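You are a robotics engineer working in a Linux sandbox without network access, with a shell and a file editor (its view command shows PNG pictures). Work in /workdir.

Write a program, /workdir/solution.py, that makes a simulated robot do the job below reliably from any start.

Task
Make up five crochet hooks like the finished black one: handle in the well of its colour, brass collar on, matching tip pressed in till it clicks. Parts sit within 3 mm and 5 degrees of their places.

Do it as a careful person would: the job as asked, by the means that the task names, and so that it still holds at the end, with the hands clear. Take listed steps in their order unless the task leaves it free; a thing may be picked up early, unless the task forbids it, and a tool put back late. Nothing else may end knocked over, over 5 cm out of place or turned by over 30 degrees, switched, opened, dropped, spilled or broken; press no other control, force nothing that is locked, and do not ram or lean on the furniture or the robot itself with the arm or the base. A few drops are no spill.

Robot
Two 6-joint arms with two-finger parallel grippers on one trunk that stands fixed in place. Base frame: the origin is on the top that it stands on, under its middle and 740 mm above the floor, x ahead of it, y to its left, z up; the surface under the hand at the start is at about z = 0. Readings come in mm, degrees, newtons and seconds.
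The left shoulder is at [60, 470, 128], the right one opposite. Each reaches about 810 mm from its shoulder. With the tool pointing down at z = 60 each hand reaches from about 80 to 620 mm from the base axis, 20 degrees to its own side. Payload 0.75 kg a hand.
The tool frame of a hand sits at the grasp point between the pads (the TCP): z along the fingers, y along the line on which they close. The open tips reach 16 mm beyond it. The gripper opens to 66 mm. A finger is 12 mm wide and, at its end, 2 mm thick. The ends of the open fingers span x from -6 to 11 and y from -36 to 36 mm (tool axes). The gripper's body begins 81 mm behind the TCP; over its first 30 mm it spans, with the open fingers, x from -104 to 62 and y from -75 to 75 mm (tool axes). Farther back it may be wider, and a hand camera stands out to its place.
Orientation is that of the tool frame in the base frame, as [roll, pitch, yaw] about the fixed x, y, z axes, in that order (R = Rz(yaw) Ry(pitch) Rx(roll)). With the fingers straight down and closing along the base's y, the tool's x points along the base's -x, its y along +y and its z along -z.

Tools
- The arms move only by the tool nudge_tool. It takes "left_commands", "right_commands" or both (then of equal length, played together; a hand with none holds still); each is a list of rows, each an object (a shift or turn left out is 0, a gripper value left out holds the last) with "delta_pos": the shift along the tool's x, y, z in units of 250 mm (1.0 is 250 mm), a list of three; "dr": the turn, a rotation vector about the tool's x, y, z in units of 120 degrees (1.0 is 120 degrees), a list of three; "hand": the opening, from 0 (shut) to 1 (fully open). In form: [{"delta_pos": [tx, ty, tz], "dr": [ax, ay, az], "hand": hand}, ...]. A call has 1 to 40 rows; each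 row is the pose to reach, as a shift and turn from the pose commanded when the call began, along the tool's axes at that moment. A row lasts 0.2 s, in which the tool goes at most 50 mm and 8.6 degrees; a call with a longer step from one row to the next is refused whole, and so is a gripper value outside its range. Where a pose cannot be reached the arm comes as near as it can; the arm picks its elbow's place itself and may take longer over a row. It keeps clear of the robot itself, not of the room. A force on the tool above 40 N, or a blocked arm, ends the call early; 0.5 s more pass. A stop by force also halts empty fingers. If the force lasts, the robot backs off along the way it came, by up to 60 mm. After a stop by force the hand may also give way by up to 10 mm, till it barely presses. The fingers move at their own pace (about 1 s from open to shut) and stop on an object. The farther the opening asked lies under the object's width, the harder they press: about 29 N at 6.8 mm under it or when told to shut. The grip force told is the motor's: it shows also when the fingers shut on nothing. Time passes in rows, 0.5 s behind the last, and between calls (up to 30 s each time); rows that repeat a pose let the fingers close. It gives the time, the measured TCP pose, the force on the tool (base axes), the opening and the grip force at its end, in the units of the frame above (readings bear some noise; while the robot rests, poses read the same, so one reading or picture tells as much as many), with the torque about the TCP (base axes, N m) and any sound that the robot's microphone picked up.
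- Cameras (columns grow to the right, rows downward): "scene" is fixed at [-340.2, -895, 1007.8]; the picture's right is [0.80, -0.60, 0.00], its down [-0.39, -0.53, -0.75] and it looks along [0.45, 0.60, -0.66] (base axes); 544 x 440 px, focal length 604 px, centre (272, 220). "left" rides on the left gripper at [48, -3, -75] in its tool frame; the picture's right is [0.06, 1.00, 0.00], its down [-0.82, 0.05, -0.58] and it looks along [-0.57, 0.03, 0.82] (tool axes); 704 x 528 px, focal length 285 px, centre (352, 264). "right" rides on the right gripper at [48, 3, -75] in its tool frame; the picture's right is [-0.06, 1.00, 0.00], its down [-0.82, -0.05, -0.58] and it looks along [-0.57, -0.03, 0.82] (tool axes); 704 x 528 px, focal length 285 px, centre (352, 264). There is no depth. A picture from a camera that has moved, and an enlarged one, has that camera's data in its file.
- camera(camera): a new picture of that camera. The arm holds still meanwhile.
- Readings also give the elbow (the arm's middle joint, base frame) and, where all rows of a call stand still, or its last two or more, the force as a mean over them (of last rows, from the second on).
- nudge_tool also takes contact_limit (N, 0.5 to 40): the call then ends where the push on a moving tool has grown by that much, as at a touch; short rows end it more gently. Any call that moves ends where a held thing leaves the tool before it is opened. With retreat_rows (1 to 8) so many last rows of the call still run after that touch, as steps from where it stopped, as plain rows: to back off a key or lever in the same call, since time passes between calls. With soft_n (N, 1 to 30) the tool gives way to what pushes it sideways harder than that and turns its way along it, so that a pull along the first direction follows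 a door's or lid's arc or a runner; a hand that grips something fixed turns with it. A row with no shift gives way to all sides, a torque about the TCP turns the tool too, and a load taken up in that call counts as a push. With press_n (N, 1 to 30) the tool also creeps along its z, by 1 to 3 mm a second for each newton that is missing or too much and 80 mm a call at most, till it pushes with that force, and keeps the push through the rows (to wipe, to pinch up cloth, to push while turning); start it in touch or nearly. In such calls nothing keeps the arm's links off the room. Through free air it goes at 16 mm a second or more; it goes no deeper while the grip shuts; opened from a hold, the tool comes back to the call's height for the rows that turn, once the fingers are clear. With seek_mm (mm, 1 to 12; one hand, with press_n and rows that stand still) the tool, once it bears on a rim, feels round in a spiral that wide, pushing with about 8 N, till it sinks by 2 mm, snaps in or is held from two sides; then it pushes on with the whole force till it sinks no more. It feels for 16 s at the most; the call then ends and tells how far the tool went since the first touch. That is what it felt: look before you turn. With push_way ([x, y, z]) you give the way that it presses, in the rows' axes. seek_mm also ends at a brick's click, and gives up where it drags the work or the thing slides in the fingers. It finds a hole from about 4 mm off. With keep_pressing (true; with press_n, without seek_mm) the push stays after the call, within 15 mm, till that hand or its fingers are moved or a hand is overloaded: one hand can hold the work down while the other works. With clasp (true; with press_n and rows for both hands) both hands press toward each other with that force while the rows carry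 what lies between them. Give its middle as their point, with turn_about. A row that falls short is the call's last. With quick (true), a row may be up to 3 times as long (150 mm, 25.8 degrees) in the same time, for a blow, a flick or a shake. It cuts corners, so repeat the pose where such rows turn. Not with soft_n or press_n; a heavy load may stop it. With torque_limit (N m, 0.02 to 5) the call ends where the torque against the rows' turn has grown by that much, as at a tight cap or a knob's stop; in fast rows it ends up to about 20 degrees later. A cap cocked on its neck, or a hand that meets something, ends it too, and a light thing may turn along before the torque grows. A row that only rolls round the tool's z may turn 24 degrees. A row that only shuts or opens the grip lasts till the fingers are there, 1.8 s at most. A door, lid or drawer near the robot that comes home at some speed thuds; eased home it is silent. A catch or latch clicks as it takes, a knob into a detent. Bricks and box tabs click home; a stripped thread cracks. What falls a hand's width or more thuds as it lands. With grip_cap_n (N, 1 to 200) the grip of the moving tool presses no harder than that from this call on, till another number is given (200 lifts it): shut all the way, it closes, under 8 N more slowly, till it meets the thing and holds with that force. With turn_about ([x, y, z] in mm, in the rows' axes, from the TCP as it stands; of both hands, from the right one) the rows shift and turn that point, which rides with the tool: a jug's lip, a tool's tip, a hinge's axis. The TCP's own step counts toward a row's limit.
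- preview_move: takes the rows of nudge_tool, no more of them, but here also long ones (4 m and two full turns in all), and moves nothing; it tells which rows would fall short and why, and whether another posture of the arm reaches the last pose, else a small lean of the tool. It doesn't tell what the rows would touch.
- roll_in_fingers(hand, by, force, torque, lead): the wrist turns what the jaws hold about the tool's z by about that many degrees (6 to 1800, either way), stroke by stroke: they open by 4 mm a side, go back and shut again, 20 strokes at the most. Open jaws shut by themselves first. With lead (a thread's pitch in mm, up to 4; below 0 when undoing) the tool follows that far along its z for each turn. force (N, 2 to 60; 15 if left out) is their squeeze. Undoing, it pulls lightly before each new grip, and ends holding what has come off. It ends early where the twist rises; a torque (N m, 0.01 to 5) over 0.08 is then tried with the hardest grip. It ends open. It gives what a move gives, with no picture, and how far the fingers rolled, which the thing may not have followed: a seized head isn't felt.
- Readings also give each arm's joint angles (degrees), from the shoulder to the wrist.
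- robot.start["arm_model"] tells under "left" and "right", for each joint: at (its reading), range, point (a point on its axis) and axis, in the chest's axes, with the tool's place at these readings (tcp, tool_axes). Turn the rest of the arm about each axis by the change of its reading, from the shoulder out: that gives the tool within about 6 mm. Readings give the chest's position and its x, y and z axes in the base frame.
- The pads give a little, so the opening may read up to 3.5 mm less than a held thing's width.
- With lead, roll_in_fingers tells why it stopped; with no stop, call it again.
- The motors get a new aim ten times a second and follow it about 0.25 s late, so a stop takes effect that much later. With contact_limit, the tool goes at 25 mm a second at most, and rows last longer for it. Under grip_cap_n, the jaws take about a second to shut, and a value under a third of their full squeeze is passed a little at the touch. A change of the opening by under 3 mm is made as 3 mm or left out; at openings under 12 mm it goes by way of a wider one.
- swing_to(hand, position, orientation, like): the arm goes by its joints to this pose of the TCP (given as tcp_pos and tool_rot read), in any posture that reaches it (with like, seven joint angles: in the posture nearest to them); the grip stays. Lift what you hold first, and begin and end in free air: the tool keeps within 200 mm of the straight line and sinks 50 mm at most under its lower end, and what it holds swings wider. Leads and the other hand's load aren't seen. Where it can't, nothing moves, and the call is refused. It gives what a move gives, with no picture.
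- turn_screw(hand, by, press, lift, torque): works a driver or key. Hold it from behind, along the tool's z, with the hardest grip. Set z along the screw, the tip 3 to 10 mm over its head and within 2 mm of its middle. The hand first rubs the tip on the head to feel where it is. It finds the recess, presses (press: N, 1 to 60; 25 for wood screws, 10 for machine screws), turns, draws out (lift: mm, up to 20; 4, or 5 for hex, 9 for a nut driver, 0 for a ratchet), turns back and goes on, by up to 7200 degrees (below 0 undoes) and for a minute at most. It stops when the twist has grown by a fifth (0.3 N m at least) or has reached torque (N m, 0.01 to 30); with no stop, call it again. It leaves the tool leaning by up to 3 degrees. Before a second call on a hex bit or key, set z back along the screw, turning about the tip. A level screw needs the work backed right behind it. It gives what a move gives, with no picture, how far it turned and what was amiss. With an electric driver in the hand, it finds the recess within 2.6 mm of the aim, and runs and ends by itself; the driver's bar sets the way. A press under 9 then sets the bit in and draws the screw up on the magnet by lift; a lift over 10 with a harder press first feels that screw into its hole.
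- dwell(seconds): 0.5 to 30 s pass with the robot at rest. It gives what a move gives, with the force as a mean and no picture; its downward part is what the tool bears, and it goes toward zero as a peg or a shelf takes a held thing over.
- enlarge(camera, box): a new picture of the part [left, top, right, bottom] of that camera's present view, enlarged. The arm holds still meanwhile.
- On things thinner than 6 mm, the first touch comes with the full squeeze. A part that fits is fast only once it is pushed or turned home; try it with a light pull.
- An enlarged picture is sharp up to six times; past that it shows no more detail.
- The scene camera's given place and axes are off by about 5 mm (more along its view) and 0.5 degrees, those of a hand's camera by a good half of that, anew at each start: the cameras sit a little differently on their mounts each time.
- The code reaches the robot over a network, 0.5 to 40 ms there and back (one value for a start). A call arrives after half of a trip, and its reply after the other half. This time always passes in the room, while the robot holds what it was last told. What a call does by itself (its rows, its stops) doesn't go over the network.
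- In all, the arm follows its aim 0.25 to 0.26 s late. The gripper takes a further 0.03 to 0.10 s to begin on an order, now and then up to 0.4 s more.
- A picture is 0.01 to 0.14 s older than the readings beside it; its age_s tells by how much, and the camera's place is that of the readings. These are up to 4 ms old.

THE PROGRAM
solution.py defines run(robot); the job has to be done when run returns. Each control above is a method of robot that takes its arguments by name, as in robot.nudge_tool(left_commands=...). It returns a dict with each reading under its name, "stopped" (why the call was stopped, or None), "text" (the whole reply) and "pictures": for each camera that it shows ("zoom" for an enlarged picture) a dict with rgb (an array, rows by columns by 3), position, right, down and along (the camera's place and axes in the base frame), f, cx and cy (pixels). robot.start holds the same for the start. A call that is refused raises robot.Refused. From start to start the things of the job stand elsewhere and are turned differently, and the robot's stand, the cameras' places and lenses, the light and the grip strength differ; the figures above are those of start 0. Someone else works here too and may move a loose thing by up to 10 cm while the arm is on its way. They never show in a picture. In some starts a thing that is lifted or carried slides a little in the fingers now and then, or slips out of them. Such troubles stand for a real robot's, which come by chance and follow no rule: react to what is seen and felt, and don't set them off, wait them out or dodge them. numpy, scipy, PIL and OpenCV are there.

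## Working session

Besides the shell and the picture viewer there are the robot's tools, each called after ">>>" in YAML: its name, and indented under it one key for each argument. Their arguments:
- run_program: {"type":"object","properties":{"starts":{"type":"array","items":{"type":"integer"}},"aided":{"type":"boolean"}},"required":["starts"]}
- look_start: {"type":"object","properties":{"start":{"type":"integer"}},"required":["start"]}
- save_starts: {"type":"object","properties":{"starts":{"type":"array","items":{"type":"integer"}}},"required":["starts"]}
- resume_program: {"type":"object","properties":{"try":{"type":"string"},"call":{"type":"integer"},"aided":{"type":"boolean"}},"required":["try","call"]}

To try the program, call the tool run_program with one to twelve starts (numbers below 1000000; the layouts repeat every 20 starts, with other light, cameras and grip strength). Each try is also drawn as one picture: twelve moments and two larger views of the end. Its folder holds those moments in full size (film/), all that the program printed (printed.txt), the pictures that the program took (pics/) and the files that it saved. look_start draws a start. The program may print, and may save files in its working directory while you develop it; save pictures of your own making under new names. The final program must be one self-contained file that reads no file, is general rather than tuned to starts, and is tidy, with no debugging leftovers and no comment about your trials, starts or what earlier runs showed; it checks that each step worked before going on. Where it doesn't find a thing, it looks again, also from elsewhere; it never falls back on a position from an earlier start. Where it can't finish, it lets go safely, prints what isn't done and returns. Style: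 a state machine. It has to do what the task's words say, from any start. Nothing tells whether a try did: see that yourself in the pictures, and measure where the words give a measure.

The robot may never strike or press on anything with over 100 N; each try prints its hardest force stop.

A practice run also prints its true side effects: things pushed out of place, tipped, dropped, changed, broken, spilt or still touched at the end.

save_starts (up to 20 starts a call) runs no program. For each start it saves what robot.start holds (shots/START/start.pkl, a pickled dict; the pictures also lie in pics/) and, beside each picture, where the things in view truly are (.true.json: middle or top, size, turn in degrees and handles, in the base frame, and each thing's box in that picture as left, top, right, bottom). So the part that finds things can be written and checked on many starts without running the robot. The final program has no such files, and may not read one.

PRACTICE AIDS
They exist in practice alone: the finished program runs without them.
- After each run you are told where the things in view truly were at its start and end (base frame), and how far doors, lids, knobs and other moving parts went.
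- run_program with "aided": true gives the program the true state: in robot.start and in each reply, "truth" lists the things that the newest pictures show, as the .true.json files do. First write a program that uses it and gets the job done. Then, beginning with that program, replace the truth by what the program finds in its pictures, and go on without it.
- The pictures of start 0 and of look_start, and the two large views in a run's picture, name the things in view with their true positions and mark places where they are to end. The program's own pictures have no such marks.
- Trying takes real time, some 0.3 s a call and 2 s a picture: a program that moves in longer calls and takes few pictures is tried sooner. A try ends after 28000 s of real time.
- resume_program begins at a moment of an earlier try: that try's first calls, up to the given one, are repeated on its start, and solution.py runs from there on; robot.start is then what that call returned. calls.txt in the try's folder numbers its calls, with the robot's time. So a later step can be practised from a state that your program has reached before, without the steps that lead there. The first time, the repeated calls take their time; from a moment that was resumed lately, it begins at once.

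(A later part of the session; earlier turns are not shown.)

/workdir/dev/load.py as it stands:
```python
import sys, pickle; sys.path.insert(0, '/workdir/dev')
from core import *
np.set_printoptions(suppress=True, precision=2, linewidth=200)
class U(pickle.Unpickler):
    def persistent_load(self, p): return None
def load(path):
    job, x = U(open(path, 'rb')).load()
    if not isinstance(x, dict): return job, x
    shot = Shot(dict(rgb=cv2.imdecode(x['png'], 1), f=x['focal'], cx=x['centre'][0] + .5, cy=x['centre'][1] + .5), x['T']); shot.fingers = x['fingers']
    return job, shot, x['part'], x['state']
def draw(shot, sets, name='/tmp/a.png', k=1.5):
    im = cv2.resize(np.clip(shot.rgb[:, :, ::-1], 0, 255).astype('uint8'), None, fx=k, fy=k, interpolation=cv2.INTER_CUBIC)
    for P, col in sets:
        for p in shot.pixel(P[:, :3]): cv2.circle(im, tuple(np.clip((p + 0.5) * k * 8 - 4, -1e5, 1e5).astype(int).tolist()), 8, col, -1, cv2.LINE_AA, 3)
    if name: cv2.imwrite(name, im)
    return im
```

>>> run_program:
  starts: [1009,1010,1012,1014,1015]
  aided: true

```text
start 1009: the program ran to its end; ended at 865 s after 632 calls; force stops 0; side effects: none; picture: runs/027_start1009/film.png
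truly, at the start (base frame, mm): hook stand middle [275.0, -146.0, 20.0], turned -138.0 degrees; hook handle middle [369.0, 163.0, 57.0], turned -99.0 degrees; brass collar middle [261.0, -369.0, 25.0], turned -90.0 degrees; hook handle middle [284.0, 207.0, 57.0], turned -99.0 degrees; brass collar middle [261.0, -417.0, 25.0], turned -90.0 degrees; hook handle middle [266.0, 88.0, 57.0], turned -99.0 degrees; brass collar middle [261.0, -465.0, 25.0], turned -90.0 degrees; hook handle middle [359.0, 104.0, 57.0], turned -99.0 degrees; brass collar middle [261.0, -513.0, 25.0], turned -90.0 degrees; hook handle middle [275.0, 148.0, 57.0], turned -99.0 degrees; brass collar middle [261.0, -561.0, 25.0], turned -90.0 degrees; hook tip middle [326.0, -465.0, 46.0], turned -90.0 degrees; hook tip middle [381.0, -500.0, 46.0], turned -90.0 degrees; hook tip middle [326.0, -535.0, 46.0], turned -90.0 degrees; hook tip middle [326.0, -395.0, 46.0], turned -90.0 degrees; hook tip middle [381.0, -430.0, 46.0], turned -90.0 degrees
truly, at the end (base frame, mm): hook stand middle [275.0, -148.0, 20.0], turned -138.0 degrees; hook handle middle [373.0, -77.0, 62.0], turned -145.0 degrees; brass collar middle [337.0, -109.0, 107.0], turned -10.0 degrees; hook handle middle [337.0, -109.0, 62.0], turned -129.0 degrees; brass collar middle [265.0, -173.0, 107.0], turned -3.0 degrees; hook handle middle [301.0, -141.0, 62.0], turned -61.0 degrees; brass collar middle [229.0, -205.0, 107.0], turned -16.0 degrees; hook handle middle [265.0, -172.0, 62.0], turned 174.0 degrees; brass collar middle [373.0, -78.0, 107.0], turned 34.0 degrees; brass collar middle [301.0, -141.0, 107.0], turned 30.0 degrees; hook tip middle [373.0, -77.0, 140.0], turned -141.0 degrees; hook tip middle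 [337.0, -109.0, 140.0], turned -140.0 degrees; hook tip middle [301.0, -141.0, 140.0], turned -137.0 degrees; hook tip middle [265.0, -172.0, 140.0], turned -140.0 degrees; hook tip middle [229.0, -204.0, 140.0], turned -132.0 degrees; hook tip board middle [307.0, -464.0, 10.0], turned -90.0 degrees
line_up: the purple tip has moved in the fingers

start 1010: the program ran to its end; ended at 806 s after 609 calls; force stops 0; side effects: none; picture: runs/027_start1010/film.png
truly, at the start (base frame, mm): hook stand middle [305.0, -193.0, 20.0], turned 167.0 degrees; hook handle middle [315.0, 89.0, 57.0], turned -91.0 degrees; brass collar middle [211.0, -443.0, 25.0], turned -84.0 degrees; hook handle middle [225.0, 121.0, 57.0], turned -91.0 degrees; brass collar middle [216.0, -491.0, 25.0], turned -84.0 degrees; hook handle middle [223.0, 1.0, 57.0], turned -91.0 degrees; brass collar middle [221.0, -538.0, 25.0], turned -84.0 degrees; hook handle middle [313.0, 29.0, 57.0], turned -91.0 degrees; brass collar middle [226.0, -586.0, 25.0], turned -84.0 degrees; hook handle middle [224.0, 61.0, 57.0], turned -91.0 degrees; brass collar middle [231.0, -634.0, 25.0], turned -84.0 degrees; hook tip middle [286.0, -531.0, 46.0], turned -84.0 degrees; hook tip middle [344.0, -560.0, 46.0], turned -84.0 degrees; hook tip middle [293.0, -601.0, 46.0], turned -84.0 degrees; hook tip middle [278.0, -462.0, 46.0], turned -84.0 degrees; hook tip middle [337.0, -491.0, 46.0], turned -84.0 degrees
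truly, at the end (base frame, mm): hook stand middle [306.0, -192.0, 20.0], turned 167.0 degrees; hook handle middle [420.0, -230.0, 62.0], turned -85.0 degrees; brass collar middle [420.0, -230.0, 107.0], turned -36.0 degrees; hook handle middle [373.0, -219.0, 62.0], turned -137.0 degrees; brass collar middle [373.0, -219.0, 107.0], turned -15.0 degrees; hook handle middle [326.0, -209.0, 62.0], turned -105.0 degrees; brass collar middle [280.0, -198.0, 107.0], turned -5.0 degrees; hook handle middle [280.0, -198.0, 62.0], turned -90.0 degrees; brass collar middle [232.0, -188.0, 107.0], turned -36.0 degrees; hook handle middle [233.0, -188.0, 62.0], turned -36.0 degrees; brass collar middle [327.0, -209.0, 107.0], turned 29.0 degrees; hook tip middle [421.0, -230.0, 140.0], turned 166.0 degrees; hook tip middle [373.0, -219.0, 140.0], turned 168.0 degrees; hook tip middle [326.0, -209.0, 140.0], turned 167.0 degrees; hook tip middle [280.0, -198.0, 140.0], turned 167.0 degrees; hook tip middle [233.0, -188.0, 140.0], turned 167.0 degrees

start 1012: the program ran to its end; ended at 806 s after 588 calls; force stops 0; side effects: none; picture: runs/027_start1012/film.png
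truly, at the start (base frame, mm): hook stand middle [317.0, -115.0, 20.0], turned -95.0 degrees; hook handle middle [360.0, 190.0, 57.0], turned -96.0 degrees; brass collar middle [275.0, -318.0, 25.0], turned -90.0 degrees; hook handle middle [273.0, 229.0, 57.0], turned -96.0 degrees; brass collar middle [275.0, -366.0, 25.0], turned -90.0 degrees; hook handle middle [261.0, 109.0, 57.0], turned -96.0 degrees; brass collar middle [274.0, -414.0, 25.0], turned -90.0 degrees; hook handle middle [354.0, 130.0, 57.0], turned -96.0 degrees; brass collar middle [274.0, -462.0, 25.0], turned -90.0 degrees; hook handle middle [267.0, 169.0, 57.0], turned -96.0 degrees; brass collar middle [274.0, -510.0, 25.0], turned -90.0 degrees; hook tip middle [339.0, -415.0, 46.0], turned -90.0 degrees; hook tip middle [394.0, -450.0, 46.0], turned -90.0 degrees; hook tip middle [339.0, -485.0, 46.0], turned -90.0 degrees; hook tip middle [340.0, -345.0, 46.0], turned -90.0 degrees; hook tip middle [395.0, -380.0, 46.0], turned -90.0 degrees
truly, at the end (base frame, mm): hook stand middle [317.0, -115.0, 20.0], turned -95.0 degrees; hook handle middle [339.0, 4.0, 62.0], turned -86.0 degrees; brass collar middle [326.0, -141.0, 107.0], turned -107.0 degrees; hook handle middle [335.0, -44.0, 62.0], turned -105.0 degrees; brass collar middle [330.0, -93.0, 107.0], turned -105.0 degrees; hook handle middle [331.0, -93.0, 62.0], turned -153.0 degrees; brass collar middle [339.0, 3.0, 107.0], turned -99.0 degrees; hook handle middle [327.0, -140.0, 62.0], turned -151.0 degrees; brass collar middle [335.0, -44.0, 107.0], turned -89.0 degrees; hook handle middle [323.0, -188.0, 62.0], turned 119.0 degrees; brass collar middle [322.0, -188.0, 107.0], turned -21.0 degrees; hook tip middle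 [339.0, 4.0, 140.0], turned -95.0 degrees; hook tip middle [335.0, -44.0, 140.0], turned -92.0 degrees; hook tip middle [331.0, -92.0, 140.0], turned -93.0 degrees; hook tip middle [327.0, -140.0, 140.0], turned -94.0 degrees; hook tip middle [323.0, -187.0, 140.0], turned -95.0 degrees

start 1014: the program ran to its end; ended at 1058 s after 799 calls; force stops 0; side effects: none; picture: runs/027_start1014/film.png
truly, at the start (base frame, mm): hook stand middle [327.0, -84.0, 20.0], turned 26.0 degrees; hook handle middle [386.0, 202.0, 57.0], turned -88.0 degrees; brass collar middle [268.0, -306.0, 25.0], turned -94.0 degrees; hook handle middle [295.0, 228.0, 57.0], turned -88.0 degrees; brass collar middle [265.0, -354.0, 25.0], turned -94.0 degrees; hook handle middle [299.0, 108.0, 57.0], turned -88.0 degrees; brass collar middle [263.0, -402.0, 25.0], turned -94.0 degrees; hook handle middle [388.0, 142.0, 57.0], turned -88.0 degrees; brass collar middle [260.0, -450.0, 25.0], turned -94.0 degrees; hook handle middle [297.0, 168.0, 57.0], turned -88.0 degrees; brass collar middle [257.0, -498.0, 25.0], turned -94.0 degrees; hook tip middle [327.0, -406.0, 46.0], turned -94.0 degrees; hook tip middle [380.0, -444.0, 46.0], turned -94.0 degrees; hook tip middle [323.0, -476.0, 46.0], turned -94.0 degrees; hook tip middle [332.0, -336.0, 46.0], turned -94.0 degrees; hook tip middle [384.0, -374.0, 46.0], turned -94.0 degrees
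truly, at the end (base frame, mm): hook stand middle [327.0, -84.0, 20.0], turned 26.0 degrees; hook handle middle [214.0, -127.0, 62.0], turned -150.0 degrees; brass collar middle [342.0, -63.0, 107.0], turned -27.0 degrees; hook handle middle [257.0, -105.0, 62.0], turned -134.0 degrees; brass collar middle [300.0, -84.0, 107.0], turned -5.0 degrees; hook handle middle [300.0, -84.0, 62.0], turned -87.0 degrees; brass collar middle [214.0, -126.0, 107.0], turned -14.0 degrees; hook handle middle [343.0, -63.0, 62.0], turned -119.0 degrees; brass collar middle [385.0, -41.0, 107.0], turned 4.0 degrees; hook handle middle [386.0, -41.0, 62.0], turned -73.0 degrees; brass collar middle [257.0, -105.0, 107.0], turned 3.0 degrees; hook tip middle [213.0, -126.0, 140.0], turned 25.0 degrees; hook tip middle [257.0, -105.0, 140.0], turned 26.0 degrees; hook tip middle [300.0, -84.0, 140.0], turned 27.0 degrees; hook tip middle [343.0, -63.0, 140.0], turned 26.0 degrees; hook tip middle [386.0, -41.0, 140.0], turned 27.0 degrees
line_up: the brass collar has moved in the fingers
line_up: the brass collar has moved in the fingers
line_up: the brass collar has moved in the fingers
line_up: the brass collar has moved in the fingers
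line_up: the brass collar has moved in the fingers
take: could not lift the brass collar
line_up: the brass collar has moved in the fingers

start 1015: the program ran to its end; ended at 842 s after 645 calls; force stops 0; side effects: none; picture: runs/027_start1015/film.png
truly, at the start (base frame, mm): hook stand middle [293.0, -60.0, 20.0], turned 2.0 degrees; hook handle middle [385.0, 202.0, 57.0], turned -95.0 degrees; brass collar middle [268.0, -314.0, 25.0], turned -90.0 degrees; hook handle middle [298.0, 239.0, 57.0], turned -95.0 degrees; brass collar middle [268.0, -362.0, 25.0], turned -90.0 degrees; hook handle middle [288.0, 119.0, 57.0], turned -95.0 degrees; brass collar middle [267.0, -410.0, 25.0], turned -90.0 degrees; hook handle middle [380.0, 142.0, 57.0], turned -95.0 degrees; brass collar middle [267.0, -458.0, 25.0], turned -90.0 degrees; hook handle middle [293.0, 179.0, 57.0], turned -95.0 degrees; brass collar middle [267.0, -506.0, 25.0], turned -90.0 degrees; hook tip middle [332.0, -410.0, 46.0], turned -90.0 degrees; hook tip middle [387.0, -446.0, 46.0], turned -90.0 degrees; hook tip middle [332.0, -480.0, 46.0], turned -90.0 degrees; hook tip middle [333.0, -340.0, 46.0], turned -90.0 degrees; hook tip middle [388.0, -376.0, 46.0], turned -90.0 degrees
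truly, at the end (base frame, mm): hook stand middle [293.0, -60.0, 20.0], turned 2.0 degrees; hook handle middle [172.0, -52.0, 62.0], turned -143.0 degrees; brass collar middle [173.0, -52.0, 107.0], turned -41.0 degrees; hook handle middle [221.0, -50.0, 62.0], turned -112.0 degrees; brass collar middle [221.0, -50.0, 107.0], turned -37.0 degrees; hook handle middle [269.0, -49.0, 62.0], turned -96.0 degrees; brass collar middle [269.0, -49.0, 107.0], turned -26.0 degrees; hook handle middle [317.0, -48.0, 62.0], turned -125.0 degrees; brass collar middle [317.0, -48.0, 107.0], turned -11.0 degrees; hook handle middle [365.0, -46.0, 62.0], turned -76.0 degrees; brass collar middle [364.0, -46.0, 107.0], turned -23.0 degrees; hook tip middle [173.0, -51.0, 140.0], turned -2.0 degrees; hook tip middle [221.0, -50.0, 140.0], turned 0.0 degrees; hook tip middle [269.0, -49.0, 140.0], turned 1.0 degrees; hook tip middle [317.0, -48.0, 140.0], turned 3.0 degrees; hook tip middle [365.0, -46.0, 140.0], turned 3.0 degrees
```

```bash
cd /workdir/dev; python3 sum.py 027; grep -n "TROUBLE\|STATE approach\|held " ../runs/027_start1014/log.txt | sed -n 20,110p | cut -c1-160
```

```text
start1009 r:gH l:rH r:bH l:yH r:pH r:bC r:bC r:bCx2 r:bC r:bC r:pT{-20deg}{-6deg}s <the purple tip has moved in the fingers> r:bTs r:gTs r:yTs r:rTs
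start1010 ? r:gH r:bH r:pH r:rH r:yH r:bC r:bC r:bCx2 r:bC r:bC r:pTs r:bTx2s r:gTs r:yTs r:rTs
start1012 l:rH l:yHx2 r:gH r:bH r:pH r:bC r:bC r:bC r:bC r:bCx3 r:pTs r:bTs r:gTs r:yTs r:rT~~~s
start1014 l:bH l:gH l:rH l:yH l:pH r:bC{2,12}{3,9}{0,16}{2,12} <the brass collar has moved in the fingers> <the brass collar has moved in the fingers> <the brass collar has moved in the fingers> <the brass collar has moved in the fingers> <the brass collar has moved in the fingers> r:bCx0 <could not lift the brass collar> ? r:bC r:bCx8 <the brass collar has moved in the fingers> r:bCx7 r:bCx3 r:pTs r:bTx3s r:gTs r:yTs r:rTx2s
start1015 l:rH l:yH l:bH l:gH l:pH r:bC r:bCx2 r:bC r:bC r:bCx2 r:pTs r:bTs r:gTx5s r:yTs r:rTx2s
372:   held purple handle [2.67 0.02 9.86] [-0.35 -0.   -0.94]
405:   STATE approach ('right', 'brass collar') call 202
421:   held brass collar [ 1.61 -0.07 11.48] [-0.36  0.   -0.93]
435:   held brass collar [ 2.21  0.04 10.07] [-0.45  0.   -0.89]
436:   TROUBLE the brass collar has moved in the fingers
447:   held brass collar [2.66 0.06 8.85] [-0.51  0.   -0.86]
481:   held brass collar [ 1.62 -0.05 11.76] [-0.36  0.01 -0.93]
482:   TROUBLE the brass collar has moved in the fingers
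496:   held brass collar [ 1.29 -0.05 12.8 ] [-0.27  0.01 -0.96]
505:   held brass collar [ 1.69 -0.04 11.69] [-0.35  0.01 -0.94]
506:   TROUBLE the brass collar has moved in the fingers
540:   held brass collar [ 1.52 -0.02 13.27] [-0.14  0.01 -0.99]
575:   held brass collar [2.8  0.04 8.71] [-0.52  0.01 -0.85]
576:   TROUBLE the brass collar has moved in the fingers
610:   held brass collar [ 0.23 -0.16 15.91] [-0.53  0.01 -0.85]
625:   held brass collar [ 1.74 -0.13 11.75] [-0.36  0.   -0.93]
626:   TROUBLE the brass collar has moved in the fingers
659:   held brass collar [ 1.51 -0.09 12.63] [-0.28  0.   -0.96]
666:   held brass collar [ 1.76 -0.09 11.81] [-0.35  0.   -0.94]
699:   held brass collar [ 1.81 -0.08 11.72] [-0.36  0.   -0.93]
726:   STATE approach ('right', 'brass collar') call 272
738:    mv r t 407.9 n 9 at [ 275.77 -301.77   64.35] lag [ 0. -0.  0.  0. -0.  0.] F [-3.8 -3.4 -1.3] w 0.0 25.9  stopped in row 7 (right hand): the held thing
740:   TROUBLE could not lift the brass collar
765:   STATE approach ('right', 'brass collar') call 289
778:   held brass collar [ 3.03 -0.06 11.17] [-0.19 -0.   -0.98]
785:   held brass collar [ 3.1  -0.04 11.05] [-0.19 -0.   -0.98]
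790:   held brass collar [ 3.22 -0.04 10.79] [-0.19 -0.   -0.98]
816:   STATE approach ('right', 'brass collar') call 321
833:   held brass collar [ 2.46 -0.05 10.15] [ 0.01  0.   -1.  ]
840:   held brass collar [ 2.53 -0.05  9.99] [ 0.01  0.   -1.  ]
845:   held brass collar [ 2.52 -0.02 10.02] [ 0.01  0.   -1.  ]
867:   held brass collar [ 2.08 -0.07  9.63] [-0.1  0.  -1. ]
868:   TROUBLE the brass collar has moved in the fingers
874:   held brass collar [ 2.   -0.07  9.77] [-0.1 -0.  -1. ]
881:   held brass collar [ 1.97 -0.06  9.86] [-0.1 -0.  -1. ]
886:   held brass collar [ 2.05 -0.05  9.7 ] [-0.1 -0.  -1. ]
914:   held brass collar [ 2.01 -0.05  9.75] [-0.1 -0.  -1. ]
919:   held brass collar [ 2.09 -0.06  9.63] [-0.1 -0.  -1. ]
942:   held brass collar [ 2.   -0.07  9.78] [-0.1 -0.  -1. ]
947:   held brass collar [ 2.07 -0.06  9.65] [-0.1   0.   -0.99]
979:   STATE approach ('right', 'brass collar') call 417
996:   held brass collar [ 2.34 -0.02  9.92] [ 0.01  0.   -1.  ]
1003:   held brass collar [ 2.35 -0.04  9.92] [ 0.01  0.   -1.  ]
1008:   held brass collar [ 2.29 -0.04 10.08] [ 0.  0. -1.]
1038:   held brass collar [ 2.26 -0.06 10.08] [ 0.  0. -1.]
1043:   held brass collar [ 2.23 -0.06 10.17] [-0.  0. -1.]
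1072:   held brass collar [ 2.17 -0.05 10.29] [-0.  0. -1.]
1077:   held brass collar [ 2.29 -0.06 10.03] [-0.  0. -1.]
1106:   held brass collar [ 2.34 -0.02  9.99] [-0.01 -0.   -1.  ]
1111:   held brass collar [ 2.33 -0.07 10.  ] [-0.01  0.01 -1.  ]
1134:   STATE approach ('right', 'brass collar') call 512
1151:   held brass collar [ 2.64 -0.04 11.2 ] [-0.02 -0.   -1.  ]
1158:   held brass collar [ 2.52 -0.06 11.54] [-0.03 -0.   -1.  ]
1163:   held brass collar [ 2.48 -0.05 11.65] [-0.03 -0.   -1.  ]
1187:   held brass collar [ 2.51 -0.05 11.58] [-0.03 -0.   -1.  ]
1192:   held brass collar [ 2.5  -0.05 11.62] [-0.03 -0.   -1.  ]
1218:   STATE approach ('right', 'purple tip') call 561
1234:   held purple tip [ 2.45 -0.05 11.38] [-0.37 -0.   -0.93]
1243:   held purple tip [ 3.27 -0.04 12.7 ] [-0.37  0.   -0.93]
1249:   held purple tip [ 3.14 -0.07 12.8 ] [-0.38  0.   -0.93]
1284:   STATE approach ('right', 'blue tip') call 600
1302:   held blue tip [ 2.98 -0.04 10.85] [-0.21  0.01 -0.98]
1310:   held blue tip [ 3.05 -0.06 10.86] [-0.21  0.   -0.98]
1316:   held blue tip [ 3.07 -0.05 10.84] [-0.21  0.   -0.98]
1341:   held blue tip [ 3.09 -0.05 10.8 ] [-0.2   0.   -0.98]
1348:   held blue tip [ 3.07 -0.05 10.83] [-0.21  0.   -0.98]
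1392:   STATE approach ('right', 'green tip') call 666
1409:   held green tip [ 3.66 -0.04  9.66] [-0.    0.01 -1.  ]
1418:   held green tip [ 2.79 -0.08  9.74] [ 0.02  0.01 -1.  ]
1427:   held green tip [ 2.82 -0.07  9.81] [ 0.01  0.   -1.  ]
1459:   STATE approach ('right', 'yellow tip') call 707
1477:   held yellow tip [ 3.91 -0.05 11.16] [ 0.  0. -1.]
1485:   held yellow tip [ 3.9  -0.04 11.17] [ 0.  0. -1.]
1491:   held yellow tip [ 3.87 -0.04 11.19] [ 0.  0. -1.]
1526:   STATE approach ('right', 'red tip') call 749
1542:   held red tip [ 3.18 -0.05 11.17] [ 0.01  0.   -1.  ]
1550:   held red tip [ 3.06 -0.06 11.29] [ 0.01  0.   -1.  ]
1556:   held red tip [ 2.45 -0.14 11.26] [ 0.02  0.   -1.  ]
```

```bash
cd /workdir/dev; cat k7.py; python3 k7.py 027_start1009 red yellow green blue purple; grep -n "notch\|STATE approach\|TROUBLE" ../runs/027_start1009/log.txt | tail -32 | cut -c1-160
```

```text
from load import *
import sys,re,glob,os
d='/workdir/runs/'+sys.argv[1]
tr=dict(pickle.load(open(d+'/truth.pkl','rb')))
log=open(d+'/log.txt').read()
for seg in log.split('STATE approach')[1:]:
    if not any(c+' tip' in seg[:40] for c in sys.argv[2:]): continue
    print(seg[:40].split('\n')[0]); call=None
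    for l in seg.split('\n'):
        m=re.search(r'fit v(\d+).jpg \w+ tip',l)
        if m: call=int(m[1])
        if 'STATE' in l and any(k in l for k in('carry','enter','release')) or 'TROUBLE' in l: print('  ',l.strip())
        if l.strip().startswith('notch'):
            job,shot,_,st=load(d+'/s%04d.pkl'%call); p=job.move.part
            t=[x for x in tr[call] if x['name']=='hook tip' and norm(np.array(x['centre'])-p.middle())<15]
            est=bearing(p.place()[:3,0])/DEG
            print('     ',call,'turn,score,rival,eye',l.split()[3:],'true-est %.1f'%((t[0]['yaw']-est+180)%360-180) if t else None, 'tilt',t and t[0]['tilt'], 'dz %.1f'%(t[0]['centre'][2]-p.middle()[2]) if t else '')
    m=re.search(r'STATE choose.*call (\d+)',seg)
    if m:
        t=[x['yaw'] for x in tr[int(m[1])] if x['name']=='hook tip' and norm(np.array(x['centre'][:2])-p.middle()[:2])<15]; print('      end',t, bearing(job.world.stand.place()[:3,0])/DEG)
 ('right', 'purple tip') call 409
      423 turn,score,rival,eye ['1.5', '17.92', '6.15', '-51.39'] true-est -0.0 tilt 1 dz -1.4
   STATE carry ('right', 'purple tip') call 423
      426 turn,score,rival,eye ['-19.5', '13.41', '5.26', '-52.08'] true-est -22.0 tilt 1 dz 0.1
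   TROUBLE the purple tip has moved in the fingers
      430 turn,score,rival,eye ['-6.0', '10.88', '5.34', '-32.32'] true-est -2.5 tilt 1 dz 0.1
   STATE carry ('right', 'purple tip') call 430
      433 turn,score,rival,eye ['3.0', '13.06', '4.98', '-26.54'] true-est 3.7 tilt 2 dz -0.3
      438 turn,score,rival,eye ['3.0', '13.2', '4.93', '-27.86'] true-est 2.8 tilt 2 dz 0.1
   STATE enter ('right', 'purple tip') call 440
   STATE release ('right', 'purple tip') call 451
      end [-132.0] -138.89276087595394
 ('right', 'blue tip') call 456
      470 turn,score,rival,eye ['1.5', '18.09', '6.83', '-51.62'] true-est 0.1 tilt 1 dz -0.5
   STATE carry ('right', 'blue tip') call 470
      473 turn,score,rival,eye ['-1.5', '15.27', '7.16', '-51.61'] true-est -0.3 tilt 1 dz -0.0
      476 turn,score,rival,eye ['-3.0', '15.85', '6.79', '-51.66'] true-est -0.4 tilt 2 dz 0.1
   STATE enter ('right', 'blue tip') call 478
   STATE release ('right', 'blue tip') call 491
      end [-140.0] -138.82468879365064
 ('right', 'green tip') call 496
      511 turn,score,rival,eye ['1.5', '16.42', '5.66', '-66.81'] true-est 1.1 tilt 1 dz -1.1
   STATE carry ('right', 'green tip') call 511
      515 turn,score,rival,eye ['-1.5', '15.36', '7.91', '-66.99'] true-est 0.6 tilt 1 dz -0.3
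      518 turn,score,rival,eye ['-1.5', '15.32', '7.63', '-67.07'] true-est 0.8 tilt 2 dz -0.0
   STATE enter ('right', 'green tip') call 520
   STATE release ('right', 'green tip') call 532
      end [-137.0] -138.8688733239116
 ('right', 'yellow tip') call 537
      552 turn,score,rival,eye ['0.0', '16.95', '6.84', '-67.19'] true-est 0.2 tilt 1 dz -0.7
   STATE carry ('right', 'yellow tip') call 552
      556 turn,score,rival,eye ['1.5', '18.1', '6.77', '-67.39'] true-est 0.0 tilt 1 dz 0.4
      559 turn,score,rival,eye ['1.5', '18.07', '7.33', '-67.45'] true-est -0.0 tilt 1 dz -0.2
   STATE enter ('right', 'yellow tip') call 561
   STATE release ('right', 'yellow tip') call 579
      end [-140.0] -138.92705403786013
 ('right', 'red tip') call 584
      601 turn,score,rival,eye ['-1.5', '14.11', '6.23', '-34.59'] true-est 0.5 tilt 1 dz -0.3
   STATE carry ('right', 'red tip') call 601
      605 turn,score,rival,eye ['-3.0', '13.64', '6.12', '-34.78'] true-est 0.0 tilt 1 dz -0.8
      609 turn,score,rival,eye ['3.0', '13.76', '6.23', '-33.85'] true-est 1.1 tilt 1 dz -1.5
   STATE enter ('right', 'red tip') call 611
   STATE release ('right', 'red tip') call 625
      end [-141.0] -138.99906838004364
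158:   STATE approach ('left', 'red handle') call 56
230:   STATE approach ('right', 'blue handle') call 103
293:   STATE approach ('left', 'yellow handle') call 145
369:   STATE approach ('right', 'purple handle') call 194
431:   STATE approach ('right', 'brass collar') call 232
487:   STATE approach ('right', 'brass collar') call 265
540:   STATE approach ('right', 'brass collar') call 297
606:   STATE approach ('right', 'brass collar') call 338
668:   STATE approach ('right', 'brass collar') call 374
724:   STATE approach ('right', 'purple tip') call 409
739:   notch purple tip 1.5 17.92 6.15 -51.39
748:   notch purple tip -19.5 13.41 5.26 -52.08
750:   TROUBLE the purple tip has moved in the fingers
757:   notch purple tip -6.0 10.88 5.34 -32.32
766:   notch purple tip 3.0 13.06 4.98 -26.54
775:   notch purple tip 3.0 13.2 4.93 -27.86
816:   STATE approach ('right', 'blue tip') call 456
831:   notch blue tip 1.5 18.09 6.83 -51.62
840:   notch blue tip -1.5 15.27 7.16 -51.61
846:   notch blue tip -3.0 15.85 6.79 -51.66
887:   STATE approach ('right', 'green tip') call 496
902:   notch green tip 1.5 16.42 5.66 -66.81
910:   notch green tip -1.5 15.36 7.91 -66.99
916:   notch green tip -1.5 15.32 7.63 -67.07
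954:   STATE approach ('right', 'yellow tip') call 537
969:   notch yellow tip 0.0 16.95 6.84 -67.19
977:   notch yellow tip 1.5 18.1 6.77 -67.39
983:   notch yellow tip 1.5 18.07 7.33 -67.45
1031:   STATE approach ('right', 'red tip') call 584
1049:   notch red tip -1.5 14.11 6.23 -34.59
1058:   notch red tip -3.0 13.64 6.12 -34.78
1066:   notch red tip 3.0 13.76 6.23 -33.85
```

```bash
cd /workdir/dev; sed -n '405,436p;699,778p' ../runs/027_start1014/log.txt | cut -c1-330
```

```text
   STATE approach ('right', 'brass collar') call 202
   travel left 748.91 [13.78 72.8 ]
    mv l t 311.7 n 34 at [334.2  517.61 264.73] lag [-0.3   1.68 -0.    0.24 -0.05 -0.22] F [12.1  0.9  6.1] w 32.4 0.0   
   travel right 305.03 [72.8  34.76]
    mv r t 314.9 n 13 at [ 270.61 -446.26   79.15] lag [-0.13  0.84 -0.03  0.19  0.33 -0.05] F [9.8 2.9 0.7] w 35.0 0.0   
   fix right tip board False 1.0 6.01 [ 330.33 -401.21    1.52]
   fit v0206.jpg brass collar share 0.91 45 bias -0.11 [ 0.13  0.19 -0.09] [-0.16 -0.68 -0.  ]
    mv r t 317.0 n 7 at [ 268.22 -445.58   56.33] lag [ 0.08 -0.3   0.01 -0.01  0.34  0.07] F [ 0.  -0.2  7.3] w 35.0 0.0   
   fit v0208.jpg brass collar share 1.0 47 bias 0.03 [ 0.08 -0.13  0.38] [-0.31 -0.18  0.  ]
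    mv r t 319.4 n 8 at [ 268.24 -445.87   43.87] lag [ 0.04 -0.25  0.2   0.1  -0.06 -0.24] F [-1.   0.8  6.3] w 35.0 0.1   
   fit v0210.jpg brass collar share 0.98 46 bias -0.04 [ 0.03  0.16 -0.  ] [-0.36 -0.21  0.  ]
    mv r t 320.9 n 4 at [ 268.6  -445.73   38.85] lag [ 0.2  -0.2  -0.13  0.07  0.45  0.33] F [-0.2  0.3  7.2] w 35.0 0.2   
   STATE take ('right', 'brass collar') call 211
    mv r t 322.6 n 4 at [ 268.67 -445.42   38.46] lag [ 0.16 -0.14 -0.07  0.17  0.22 -0.14] F [-0.3  1.4  7.4] w 15.9 33.6   
    mv r t 324.9 n 9 at [ 266.63 -445.94   67.01] lag [0.05 0.72 0.72 0.13 0.01 0.21] F [  2.9  -0.3 -11. ] w 15.9 33.1   
   fit v0215.jpg brass collar share 0.93 28 bias -0.14 [-0.84 -0.07  0.13] [ 0.23 -0.48 -0.09]
   held brass collar [ 1.61 -0.07 11.48] [-0.36  0.   -0.93]
   STATE carry ('right', 'brass collar') call 215
   travel right 633.83 [26.57 31.48]
    mv r t 331.0 n 23 at [388.3  -37.95 172.96] lag [ 0.03  0.33  0.65 -0.51  0.09  0.56] F [-10.7 -13.6  -5. ] w 15.9 33.3   
   STATE line_up ('right', 'brass collar') call 217
   fix right stand False 0.97 1.0 [330.36 -76.16   0.47]
   fix right handle board False 1.0 3.33 [344.19 177.95  -1.53]
   fit v0219.jpg brass collar share 0.74 27 bias -0.17 [ 0.06 -0.    0.1 ] [-0.    0.21  0.  ]
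   fit v0219.jpg brass collar share 0.74 27 bias -0.09 [-1.76  0.01 -4.52] [-0.02  0.22  0.01]
   fit v0219.jpg brass collar share 0.16 31 bias 0.27 [ 1.5   0.14 -0.66] [ 0.23  1.27 -0.1 ]
   fit v0219.jpg brass collar share 0.19 37 bias -1.08 [1.39 0.87 3.19] [ 0.13  0.9  -0.08]
   fit v0219.jpg brass collar share 0.63 30 bias 0.19 [ 0.57  0.18 -1.65] [ 0.14 -3.64 -0.09]
   fit v0219.jpg brass collar share 0.69 32 bias -0.19 [-4.71 -0.14  2.13] [-0.14 -2.95  0.08]
   fit v0219.jpg brass collar share 1.0 20 bias 0.15 [2.81 0.09 2.9 ] [-0.01 -3.77  0.  ]
   held brass collar [ 2.21  0.04 10.07] [-0.45  0.   -0.89]
   TROUBLE the brass collar has moved in the fingers
   held brass collar [ 1.81 -0.08 11.72] [-0.36  0.   -0.93]
   fit v0257.jpg purple handle share 0.96 55 bias 0.11 [-0.58 -0.02  0.09] [-0.01 -0.01 -0.  ]
    mv r t 373.8 n 8 at [387.46 -37.42 141.62] lag [ 0.01  2.61 -0.08 -0.13  0.47  0.13] F [12.8 13.4  2.3] w 15.9 33.4   
    mv r t 375.1 n 4 at [387.09 -36.4  137.86] lag [ 0.05  2.56  0.11 -0.17  0.14 -0.02] F [11.3 14.1  1.4] w 15.9 32.8   
   fix right stand False 0.84 0.64 [330.03 -76.85   0.47]
   STATE enter ('right', 'brass collar') call 260
    mv r t 376.6 n 4 at [387.05 -36.7  136.31] lag [ 0.    2.46 -0.24 -0.29  0.61  0.23] F [12.1 12.8  2.3] w 15.9 33.2   
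    mv r t 377.9 n 4 at [387.15 -36.8  136.42] lag [-0.03  2.39 -0.12 -0.23  0.47  0.13] F [8.6 9.3 0.4] w 15.9 32.8   
    mv r t 379.3 n 4 at [387.15 -36.8  136.52] lag [-0.03  2.39 -0.14 -0.23  0.49  0.39] F [10.  11.3  1.4] w 15.9 33.6   
    mv r t 380.4 n 3 at [387.24 -36.78 135.94] lag [-0.01  2.34 -0.45 -0.26  0.85  0.39] F [10.5 11.7  2.3] w 15.9 33.1   
    mv r t 381.8 n 4 at [386.82 -36.87 134.26] lag [ 0.04  2.26  0.04 -0.29  0.31 -0.03] F [8.7 9.5 0.5] w 15.9 32.7   
   left [-0.41 -0.17 13.75] enter 0 [-0.85 -1.38]
    mv r t 383.4 n 5 at [386.62 -36.67 128.15] lag [-0.01  0.39  0.21 -0.03  0.12 -0.22] F [-3.6 -4.3  0.5] w 15.9 32.9   
   left [-0.77 -0.07  7.62] enter 0 [-0.38 -1.1 ]
   STATE insert ('right', 'brass collar') call 266
    mv r t 384.9 n 5 at [385.95 -37.47 121.03] lag [ 0.03  0.43  0.3  -0.16  0.28 -0.12] F [ -8.4 -11.   -2.6] w 15.9 33.1   
   left [-1.62 -1.13  0.45] 0 [ 0.15 -0.33]
   STATE release ('right', 'brass collar') call 267
    mv r t 385.9 n 2 at [386.36 -37.66 120.84] lag [ 0.07  1.7   0.04 -0.2   0.43  0.07] F [6.3 8.  1.9] w 15.9 32.6   
    mv r t 388.2 n 4 at [386.45 -37.46 120.84] lag [ 0.06  1.69  0.09 -0.14  0.32  0.02] F [1.5 2.1 1.4] w 31.9 0.0   
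    mv r t 390.2 n 7 at [386.6  -37.69 151.45] lag [ 0.06  2.56  0.59 -0.13  0.01  0.12] F [ 0.1 -0.9 -7.5] w 31.9 0.0   
   STATE check ('right', 'brass collar') call 270
   fix right stand False 0.83 0.65 [329.99 -76.88   0.47]
   fix right handle board False 1.0 2.56 [343.51 178.2   -1.53]
   fit v0272.jpg brass collar share 1.0 39 bias -0.17 [ 0.01 -0.27 -0.1 ] [ 0.66 -0.37 -0.  ]
   STATE choose ('right', 'brass collar') call 272
   plan right brass collar blue 0.94 [ 0.18  0.1  -0.98]
   STATE approach ('right', 'brass collar') call 272
   travel right 504.24 [24.67 37.2 ]
    mv r t 396.7 n 23 at [ 278.73 -303.19   81.82] lag [-0.25 -0.03 -0.12  0.33  0.32 -0.55] F [ 0.3 -0.2  6.2] w 34.8 0.0   
   fit v0275.jpg brass collar share 0.93 45 bias -0.06 [-1.41  1.07  0.18] [ 0.12 -0.93 -0.  ]
    mv r t 398.8 n 7 at [ 277.58 -301.82   56.17] lag [-0.6   0.05 -0.21  0.84  0.32 -1.39] F [ 0.8 -0.1  6.5] w 34.8 0.0   
   fit v0277.jpg brass collar share 0.93 45 bias -0.04 [ 0.12 -0.04  0.03] [ 0.48 -0.56 -0.  ]
    mv r t 401.1 n 8 at [ 275.68 -300.11   44.55] lag [-0.01 -0.1  -0.03 -0.27 -0.01  0.13] F [-0.4 -1.   5.5] w 34.8 0.1   
   fit v0279.jpg brass collar share 0.85 46 bias -0.11 [ 0.1   0.13 -0.12] [ 0.09 -0.74  0.  ]
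    mv r t 402.5 n 4 at [ 275.83 -302.11   38.06] lag [-0.09 -0.01  0.08  0.18  0.45 -0.24] F [ 0.8 -1.4  4.5] w 34.8 0.1   
    mv r t 403.9 n 4 at [ 277.06 -300.8    38.43] lag [ 0.02 -0.01  0.06  0.    0.4   0.  ] F [-1.5 -0.4  3.3] w 34.8 0.2   
   STATE take ('right', 'brass collar') call 281
    mv r t 405.6 n 4 at [ 277.06 -300.91   38.33] lag [-0.01 -0.    0.09  0.03  0.37 -0.15] F [-0.8 -1.2  6.3] w 16.2 33.1   
    mv r t 407.9 n 9 at [ 275.77 -301.77   64.35] lag [ 0. -0.  0.  0. -0.  0.] F [-3.8 -3.4 -1.3] w 0.0 25.9  stopped in row 7 (right hand): the held thing left the tool; the commanded pose is now the measured one 
    TEXT time: 407.9 | left_tcp_pos: [334.3, 506.1, 270.4] | left_tool_rot: [-175.5, 0.3, -178.6] | left_wrist_force: [1.9, 0.1, 0.8] | left_ft_torque: [-0.01, 0.14, 0.01] | left_grip_width: 32.4 | left_grasp_force: 0.0 | left_joint angles: [-10.7, -15.0, 0.0, 98.0, 4.5, 97.4, -8.8] | left_elbow: [40.1, 466.1, 433.0] | right_tcp
   TROUBLE could not lift the brass collar
   STATE recover ('right', 'brass collar') call 283
    mv r t 409.3 n 4 at [ 275.87 -301.67   64.56] lag [ 0.   -0.   -0.05  0.    0.05  0.  ] F [-4.  -2.9 -0.6] w 0.0 25.9   
    mv r t 411.6 n 9 at [ 276.63 -301.86   98.58] lag [-0.12  0.89  0.6  -0.02 -0.42  0.15] F [ 1.3  1.9 -8.3] w 0.0 25.4   
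   STATE choose None call 285
   STATE search None call 285
   travel right 247.35 [40.67 72.8 ]
    mv r t 415.4 n 12 at [ 274.4  -301.91  258.66] lag [ 0.23 -0.04  0.69 -0.17 -0.07  0.21] F [-8.  -4.7 -7.4] w 66.0 0.1   
   fix right stand False 1.0 2.92 [329.77 -76.93   0.47]
   fix right tip board False 1.0 7.75 [ 327.83 -401.83    1.52]
   fit v0289.jpg brass collar share 0.96 45 bias 0.17 [0.15 0.54 0.11] [ 0.46 -0.04  0.  ]
   fit v0289.jpg brass collar share 0.42 38 bias 0.0 [ 0.29  2.39 -0.  ] [0.01 0.19 6.9 ]
   fit v0289.jpg brass collar share 0.23 30 bias 0.05 [ 1.08 -0.84  0.02] [-0.   -0.11 -1.81]
   fit v0289.jpg brass collar share 0.13 30 bias 0.35 [ 0.05 -0.92  0.01] [ 0.1   0.04 -9.2 ]
   fit v0289.jpg brass collar share 0.19 37 bias 0.76 [0.48 0.42 0.01] [-0.01 -0.02  7.92]
   fit v0289.jpg brass collar share 0.55 11 bias 0.24 [ 0.19 -0.18  0.01] [-0.01  0.03 -9.34]
   fit v0289.jpg brass collar share 0.29 14 bias 1.14 [ 1.02 -2.69  0.02] [-0.03  0.01  0.09]
   fit v0289.jpg brass collar share 0.28 32 bias -0.3 [ 1.15 -0.6   0.02] [ 0.01 -0.08 -7.95]
   fit v0289.jpg brass collar share 0.28 32 bias -0.7 [-0.1   0.05  0.01] [  0.    -0.01 -17.31]
   fit v0289.jpg brass collar share 0.5 10 bias -0.46 [1.28 0.75 0.01] [ 0.04 -0.   -4.51]
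   fit v0289.jpg brass collar share 0.7 10 bias 0.27 [ 0.46 -1.26  0.01] [-0.03  0.05 -8.47]
   fit v0289.jpg brass collar share 0.82 11 bias -0.22 [-0.14 -0.26  0.  ] [ -0.     0.02 -12.  ]
   found brass collar [ 272.43 -300.24   25.  ] [-0.   -0.01  1.  ] [1.26]
   STATE choose None call 289
   plan right brass collar blue 0.94 [ 0.18  0.1  -0.98]
   STATE approach ('right', 'brass collar') call 289
   travel right 268.94 [72.8 36.3]
    mv r t 422.0 n 13 at [ 272.27 -299.58   81.38] lag [ 0.08  0.87 -0.04 -0.21  0.04  0.02] F [7.1 4.2 1.6] w 35.0 0.0   
   fit v0291.jpg brass collar share 0.91 46 bias -0.06 [ 0.15 -0.55  0.06] [ 0.27 -0.63  0.  ]
    mv r t 424.1 n 7 at [ 272.1  -300.89   56.51] lag [ 0.14 -0.15 -0.16  0.05  0.54  0.1 ] F [-1.3  0.7  5.9] w 35.0 0.1   
   fit v0293.jpg brass collar share 0.87 46 bias -0.11 [ 0.38 -0.01 -0.02] [ 0.3  -0.74  0.  ]
    mv r t 426.3 n 8 at [ 272.14 -300.56   43.79] lag [ 0.13 -0.09  0.08  0.05  0.1   0.06] F [0.2 1.2 6.1] w 35.0 0.1   
   fit v0295.jpg brass collar share 0.89 46 bias -0.05 [ 0.09  0.04 -0.14] [ 0.26 -0.42  0.  ]
    mv r t 427.8 n 4 at [ 272.89 -299.97   38.89] lag [ 0.11 -0.19  0.11  0.25  0.22 -0.39] F [ 0.3 -0.5  5.6] w 35.0 0.0   
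   STATE take ('right', 'brass collar') call 296
    mv r t 429.5 n 4 at [ 273.01 -300.49   38.37] lag [ 0.01 -0.09  0.13  0.26  0.21 -0.29] F [-2.1 -0.1  4.5] w 15.9 33.2   
    mv r t 431.9 n 9 at [ 271.59 -301.62   66.14] lag [ 0.18  1.4   0.72 -0.33 -0.24  0.2 ] F [ 0.1  1.2 -9. ] w 15.9 32.6   
   fit v0300.jpg brass collar share 1.0 28 bias -0.02 [ 0.74 -0.06  0.02] [-0.05  0.34  0.01]
   held brass collar [ 3.03 -0.06 11.17] [-0.19 -0.   -0.98]
```

```bash
cd /workdir/dev; cat k5.py; cat load.py; cat mont.py; python3 k5.py 027_start1014:215 027_start1014:219 027_start1014:257
```

```text
from load import *
import sys
ims=[]
for spec in sys.argv[1:]:
    run,n=spec.split(':')
    job, shot, part, st = load('/workdir/runs/%s/s%04d.pkl' % (run,int(n)))
    w=job.world; part=job.move.part; h=job.handle_below()
    w.refit_held(shot,part,part.holder.place()@pose(p=PAD),False); w.refit(shot,h,0.4)
    k=4.5
    im=draw(shot,[(w.visible(shot,part.edges(part.place(),shot.eye),part),(0,255,0)),(w.visible(shot,h.edges(h.place(),shot.eye),h),(255,255,0))],None,k=k)
    u=(shot.pixel(part.middle())*k).astype(int)
    im=np.pad(im,((700,700),(400,400),(0,0)))
    ims.append(im[u[1]+700-720+20:u[1]+700+260,u[0]+400-260:u[0]+400+260])
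    print(spec,'h',job.height(),'aside',job.aside(),'tilt',h.place()[:2,2]/DEG,'foot',h.local[:3,3],'held',carry(part.local,8*UP))
cv2.imwrite('/tmp/a.png',np.hstack(ims))
import sys, pickle; sys.path.insert(0, '/workdir/dev')
from core import *
np.set_printoptions(suppress=True, precision=2, linewidth=200)
class U(pickle.Unpickler):
    def persistent_load(self, p): return None
def load(path):
    job, x = U(open(path, 'rb')).load()
    if not isinstance(x, dict): return job, x
    shot = Shot(dict(rgb=cv2.imdecode(x['png'], 1), f=x['focal'], cx=x['centre'][0] + .5, cy=x['centre'][1] + .5), x['T']); shot.fingers = x['fingers']
    return job, shot, x['part'], x['state']
def draw(shot, sets, name='/tmp/a.png', k=1.5):
    im = cv2.resize(np.clip(shot.rgb[:, :, ::-1], 0, 255).astype('uint8'), None, fx=k, fy=k, interpolation=cv2.INTER_CUBIC)
    for P, col in sets:
        for p in shot.pixel(P[:, :3]): cv2.circle(im, tuple(np.clip((p + 0.5) * k * 8 - 4, -1e5, 1e5).astype(int).tolist()), 8, col, -1, cv2.LINE_AA, 3)
    if name: cv2.imwrite(name, im)
    return im
import sys,cv2,numpy as np
# mont.py cols scale file[:x0,y0,x1,y1] ...
cols=int(sys.argv[1]); sc=float(sys.argv[2]); ims=[]
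for a in sys.argv[3:]:
    f,*c=a.split(':'); im=cv2.imread(f)
    if c: x0,y0,x1,y1=map(int,c[0].split(',')); im=im[y0:y1,x0:x1]
    ims.append(cv2.resize(im,None,fx=sc,fy=sc,interpolation=cv2.INTER_AREA if sc<1 else cv2.INTER_CUBIC))
h=max(i.shape[0] for i in ims); w=max(i.shape[1] for i in ims)
ims=[np.pad(i,((0,h-i.shape[0]),(0,w-i.shape[1]),(0,0))) for i in ims]
while len(ims)%cols: ims.append(ims[0]*0)
cv2.imwrite('/tmp/a.png',np.vstack([np.hstack(ims[i:i+cols]) for i in range(0,len(ims),cols)]))Traceback (most recent call last):
  File "/workdir/dev/k5.py", line 8, in <module>
    w.refit_held(shot,part,part.holder.place()@pose(p=PAD),False); w.refit(shot,h,0.4)
    ~~~~~~~~~~~~^^^^^^^^^^^^^^^^^^^^^^^^^^^^^^^^^^^^^^^^^^^^^^^^^
TypeError: World.refit_held() takes 4 positional arguments but 5 were given
```

```bash
cd /workdir/dev; sed -i 's/@pose(p=PAD),False); w.refit(shot,h,0.4)/@pose(p=PAD)); h=h or part; (h is part) or w.refit(shot,h,0.4)/' k5.py; python3 k5.py 027_start1014:215 027_start1014:219 027_start1014:257
```

```text
027_start1014:215 h -53.37823194816541 aside [-119.88 -413.15   -0.  ] tilt [-0.03 -0.38] foot [71.78 12.11 11.  ] held [ 1.61 -0.07 11.48]
027_start1014:219 h 53.98447871662452 aside [ 1.13 -3.21  0.  ] tilt [-0.19 -0.1 ] foot [71.49 12.07 11.  ] held [ 2.21  0.04 10.07]
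027_start1014:257 h 29.34792850004976 aside [ 2.12 -0.38  0.  ] tilt [0.04 0.09] foot [71.33 12.07 11.  ] held [ 1.81 -0.08 11.72]
```

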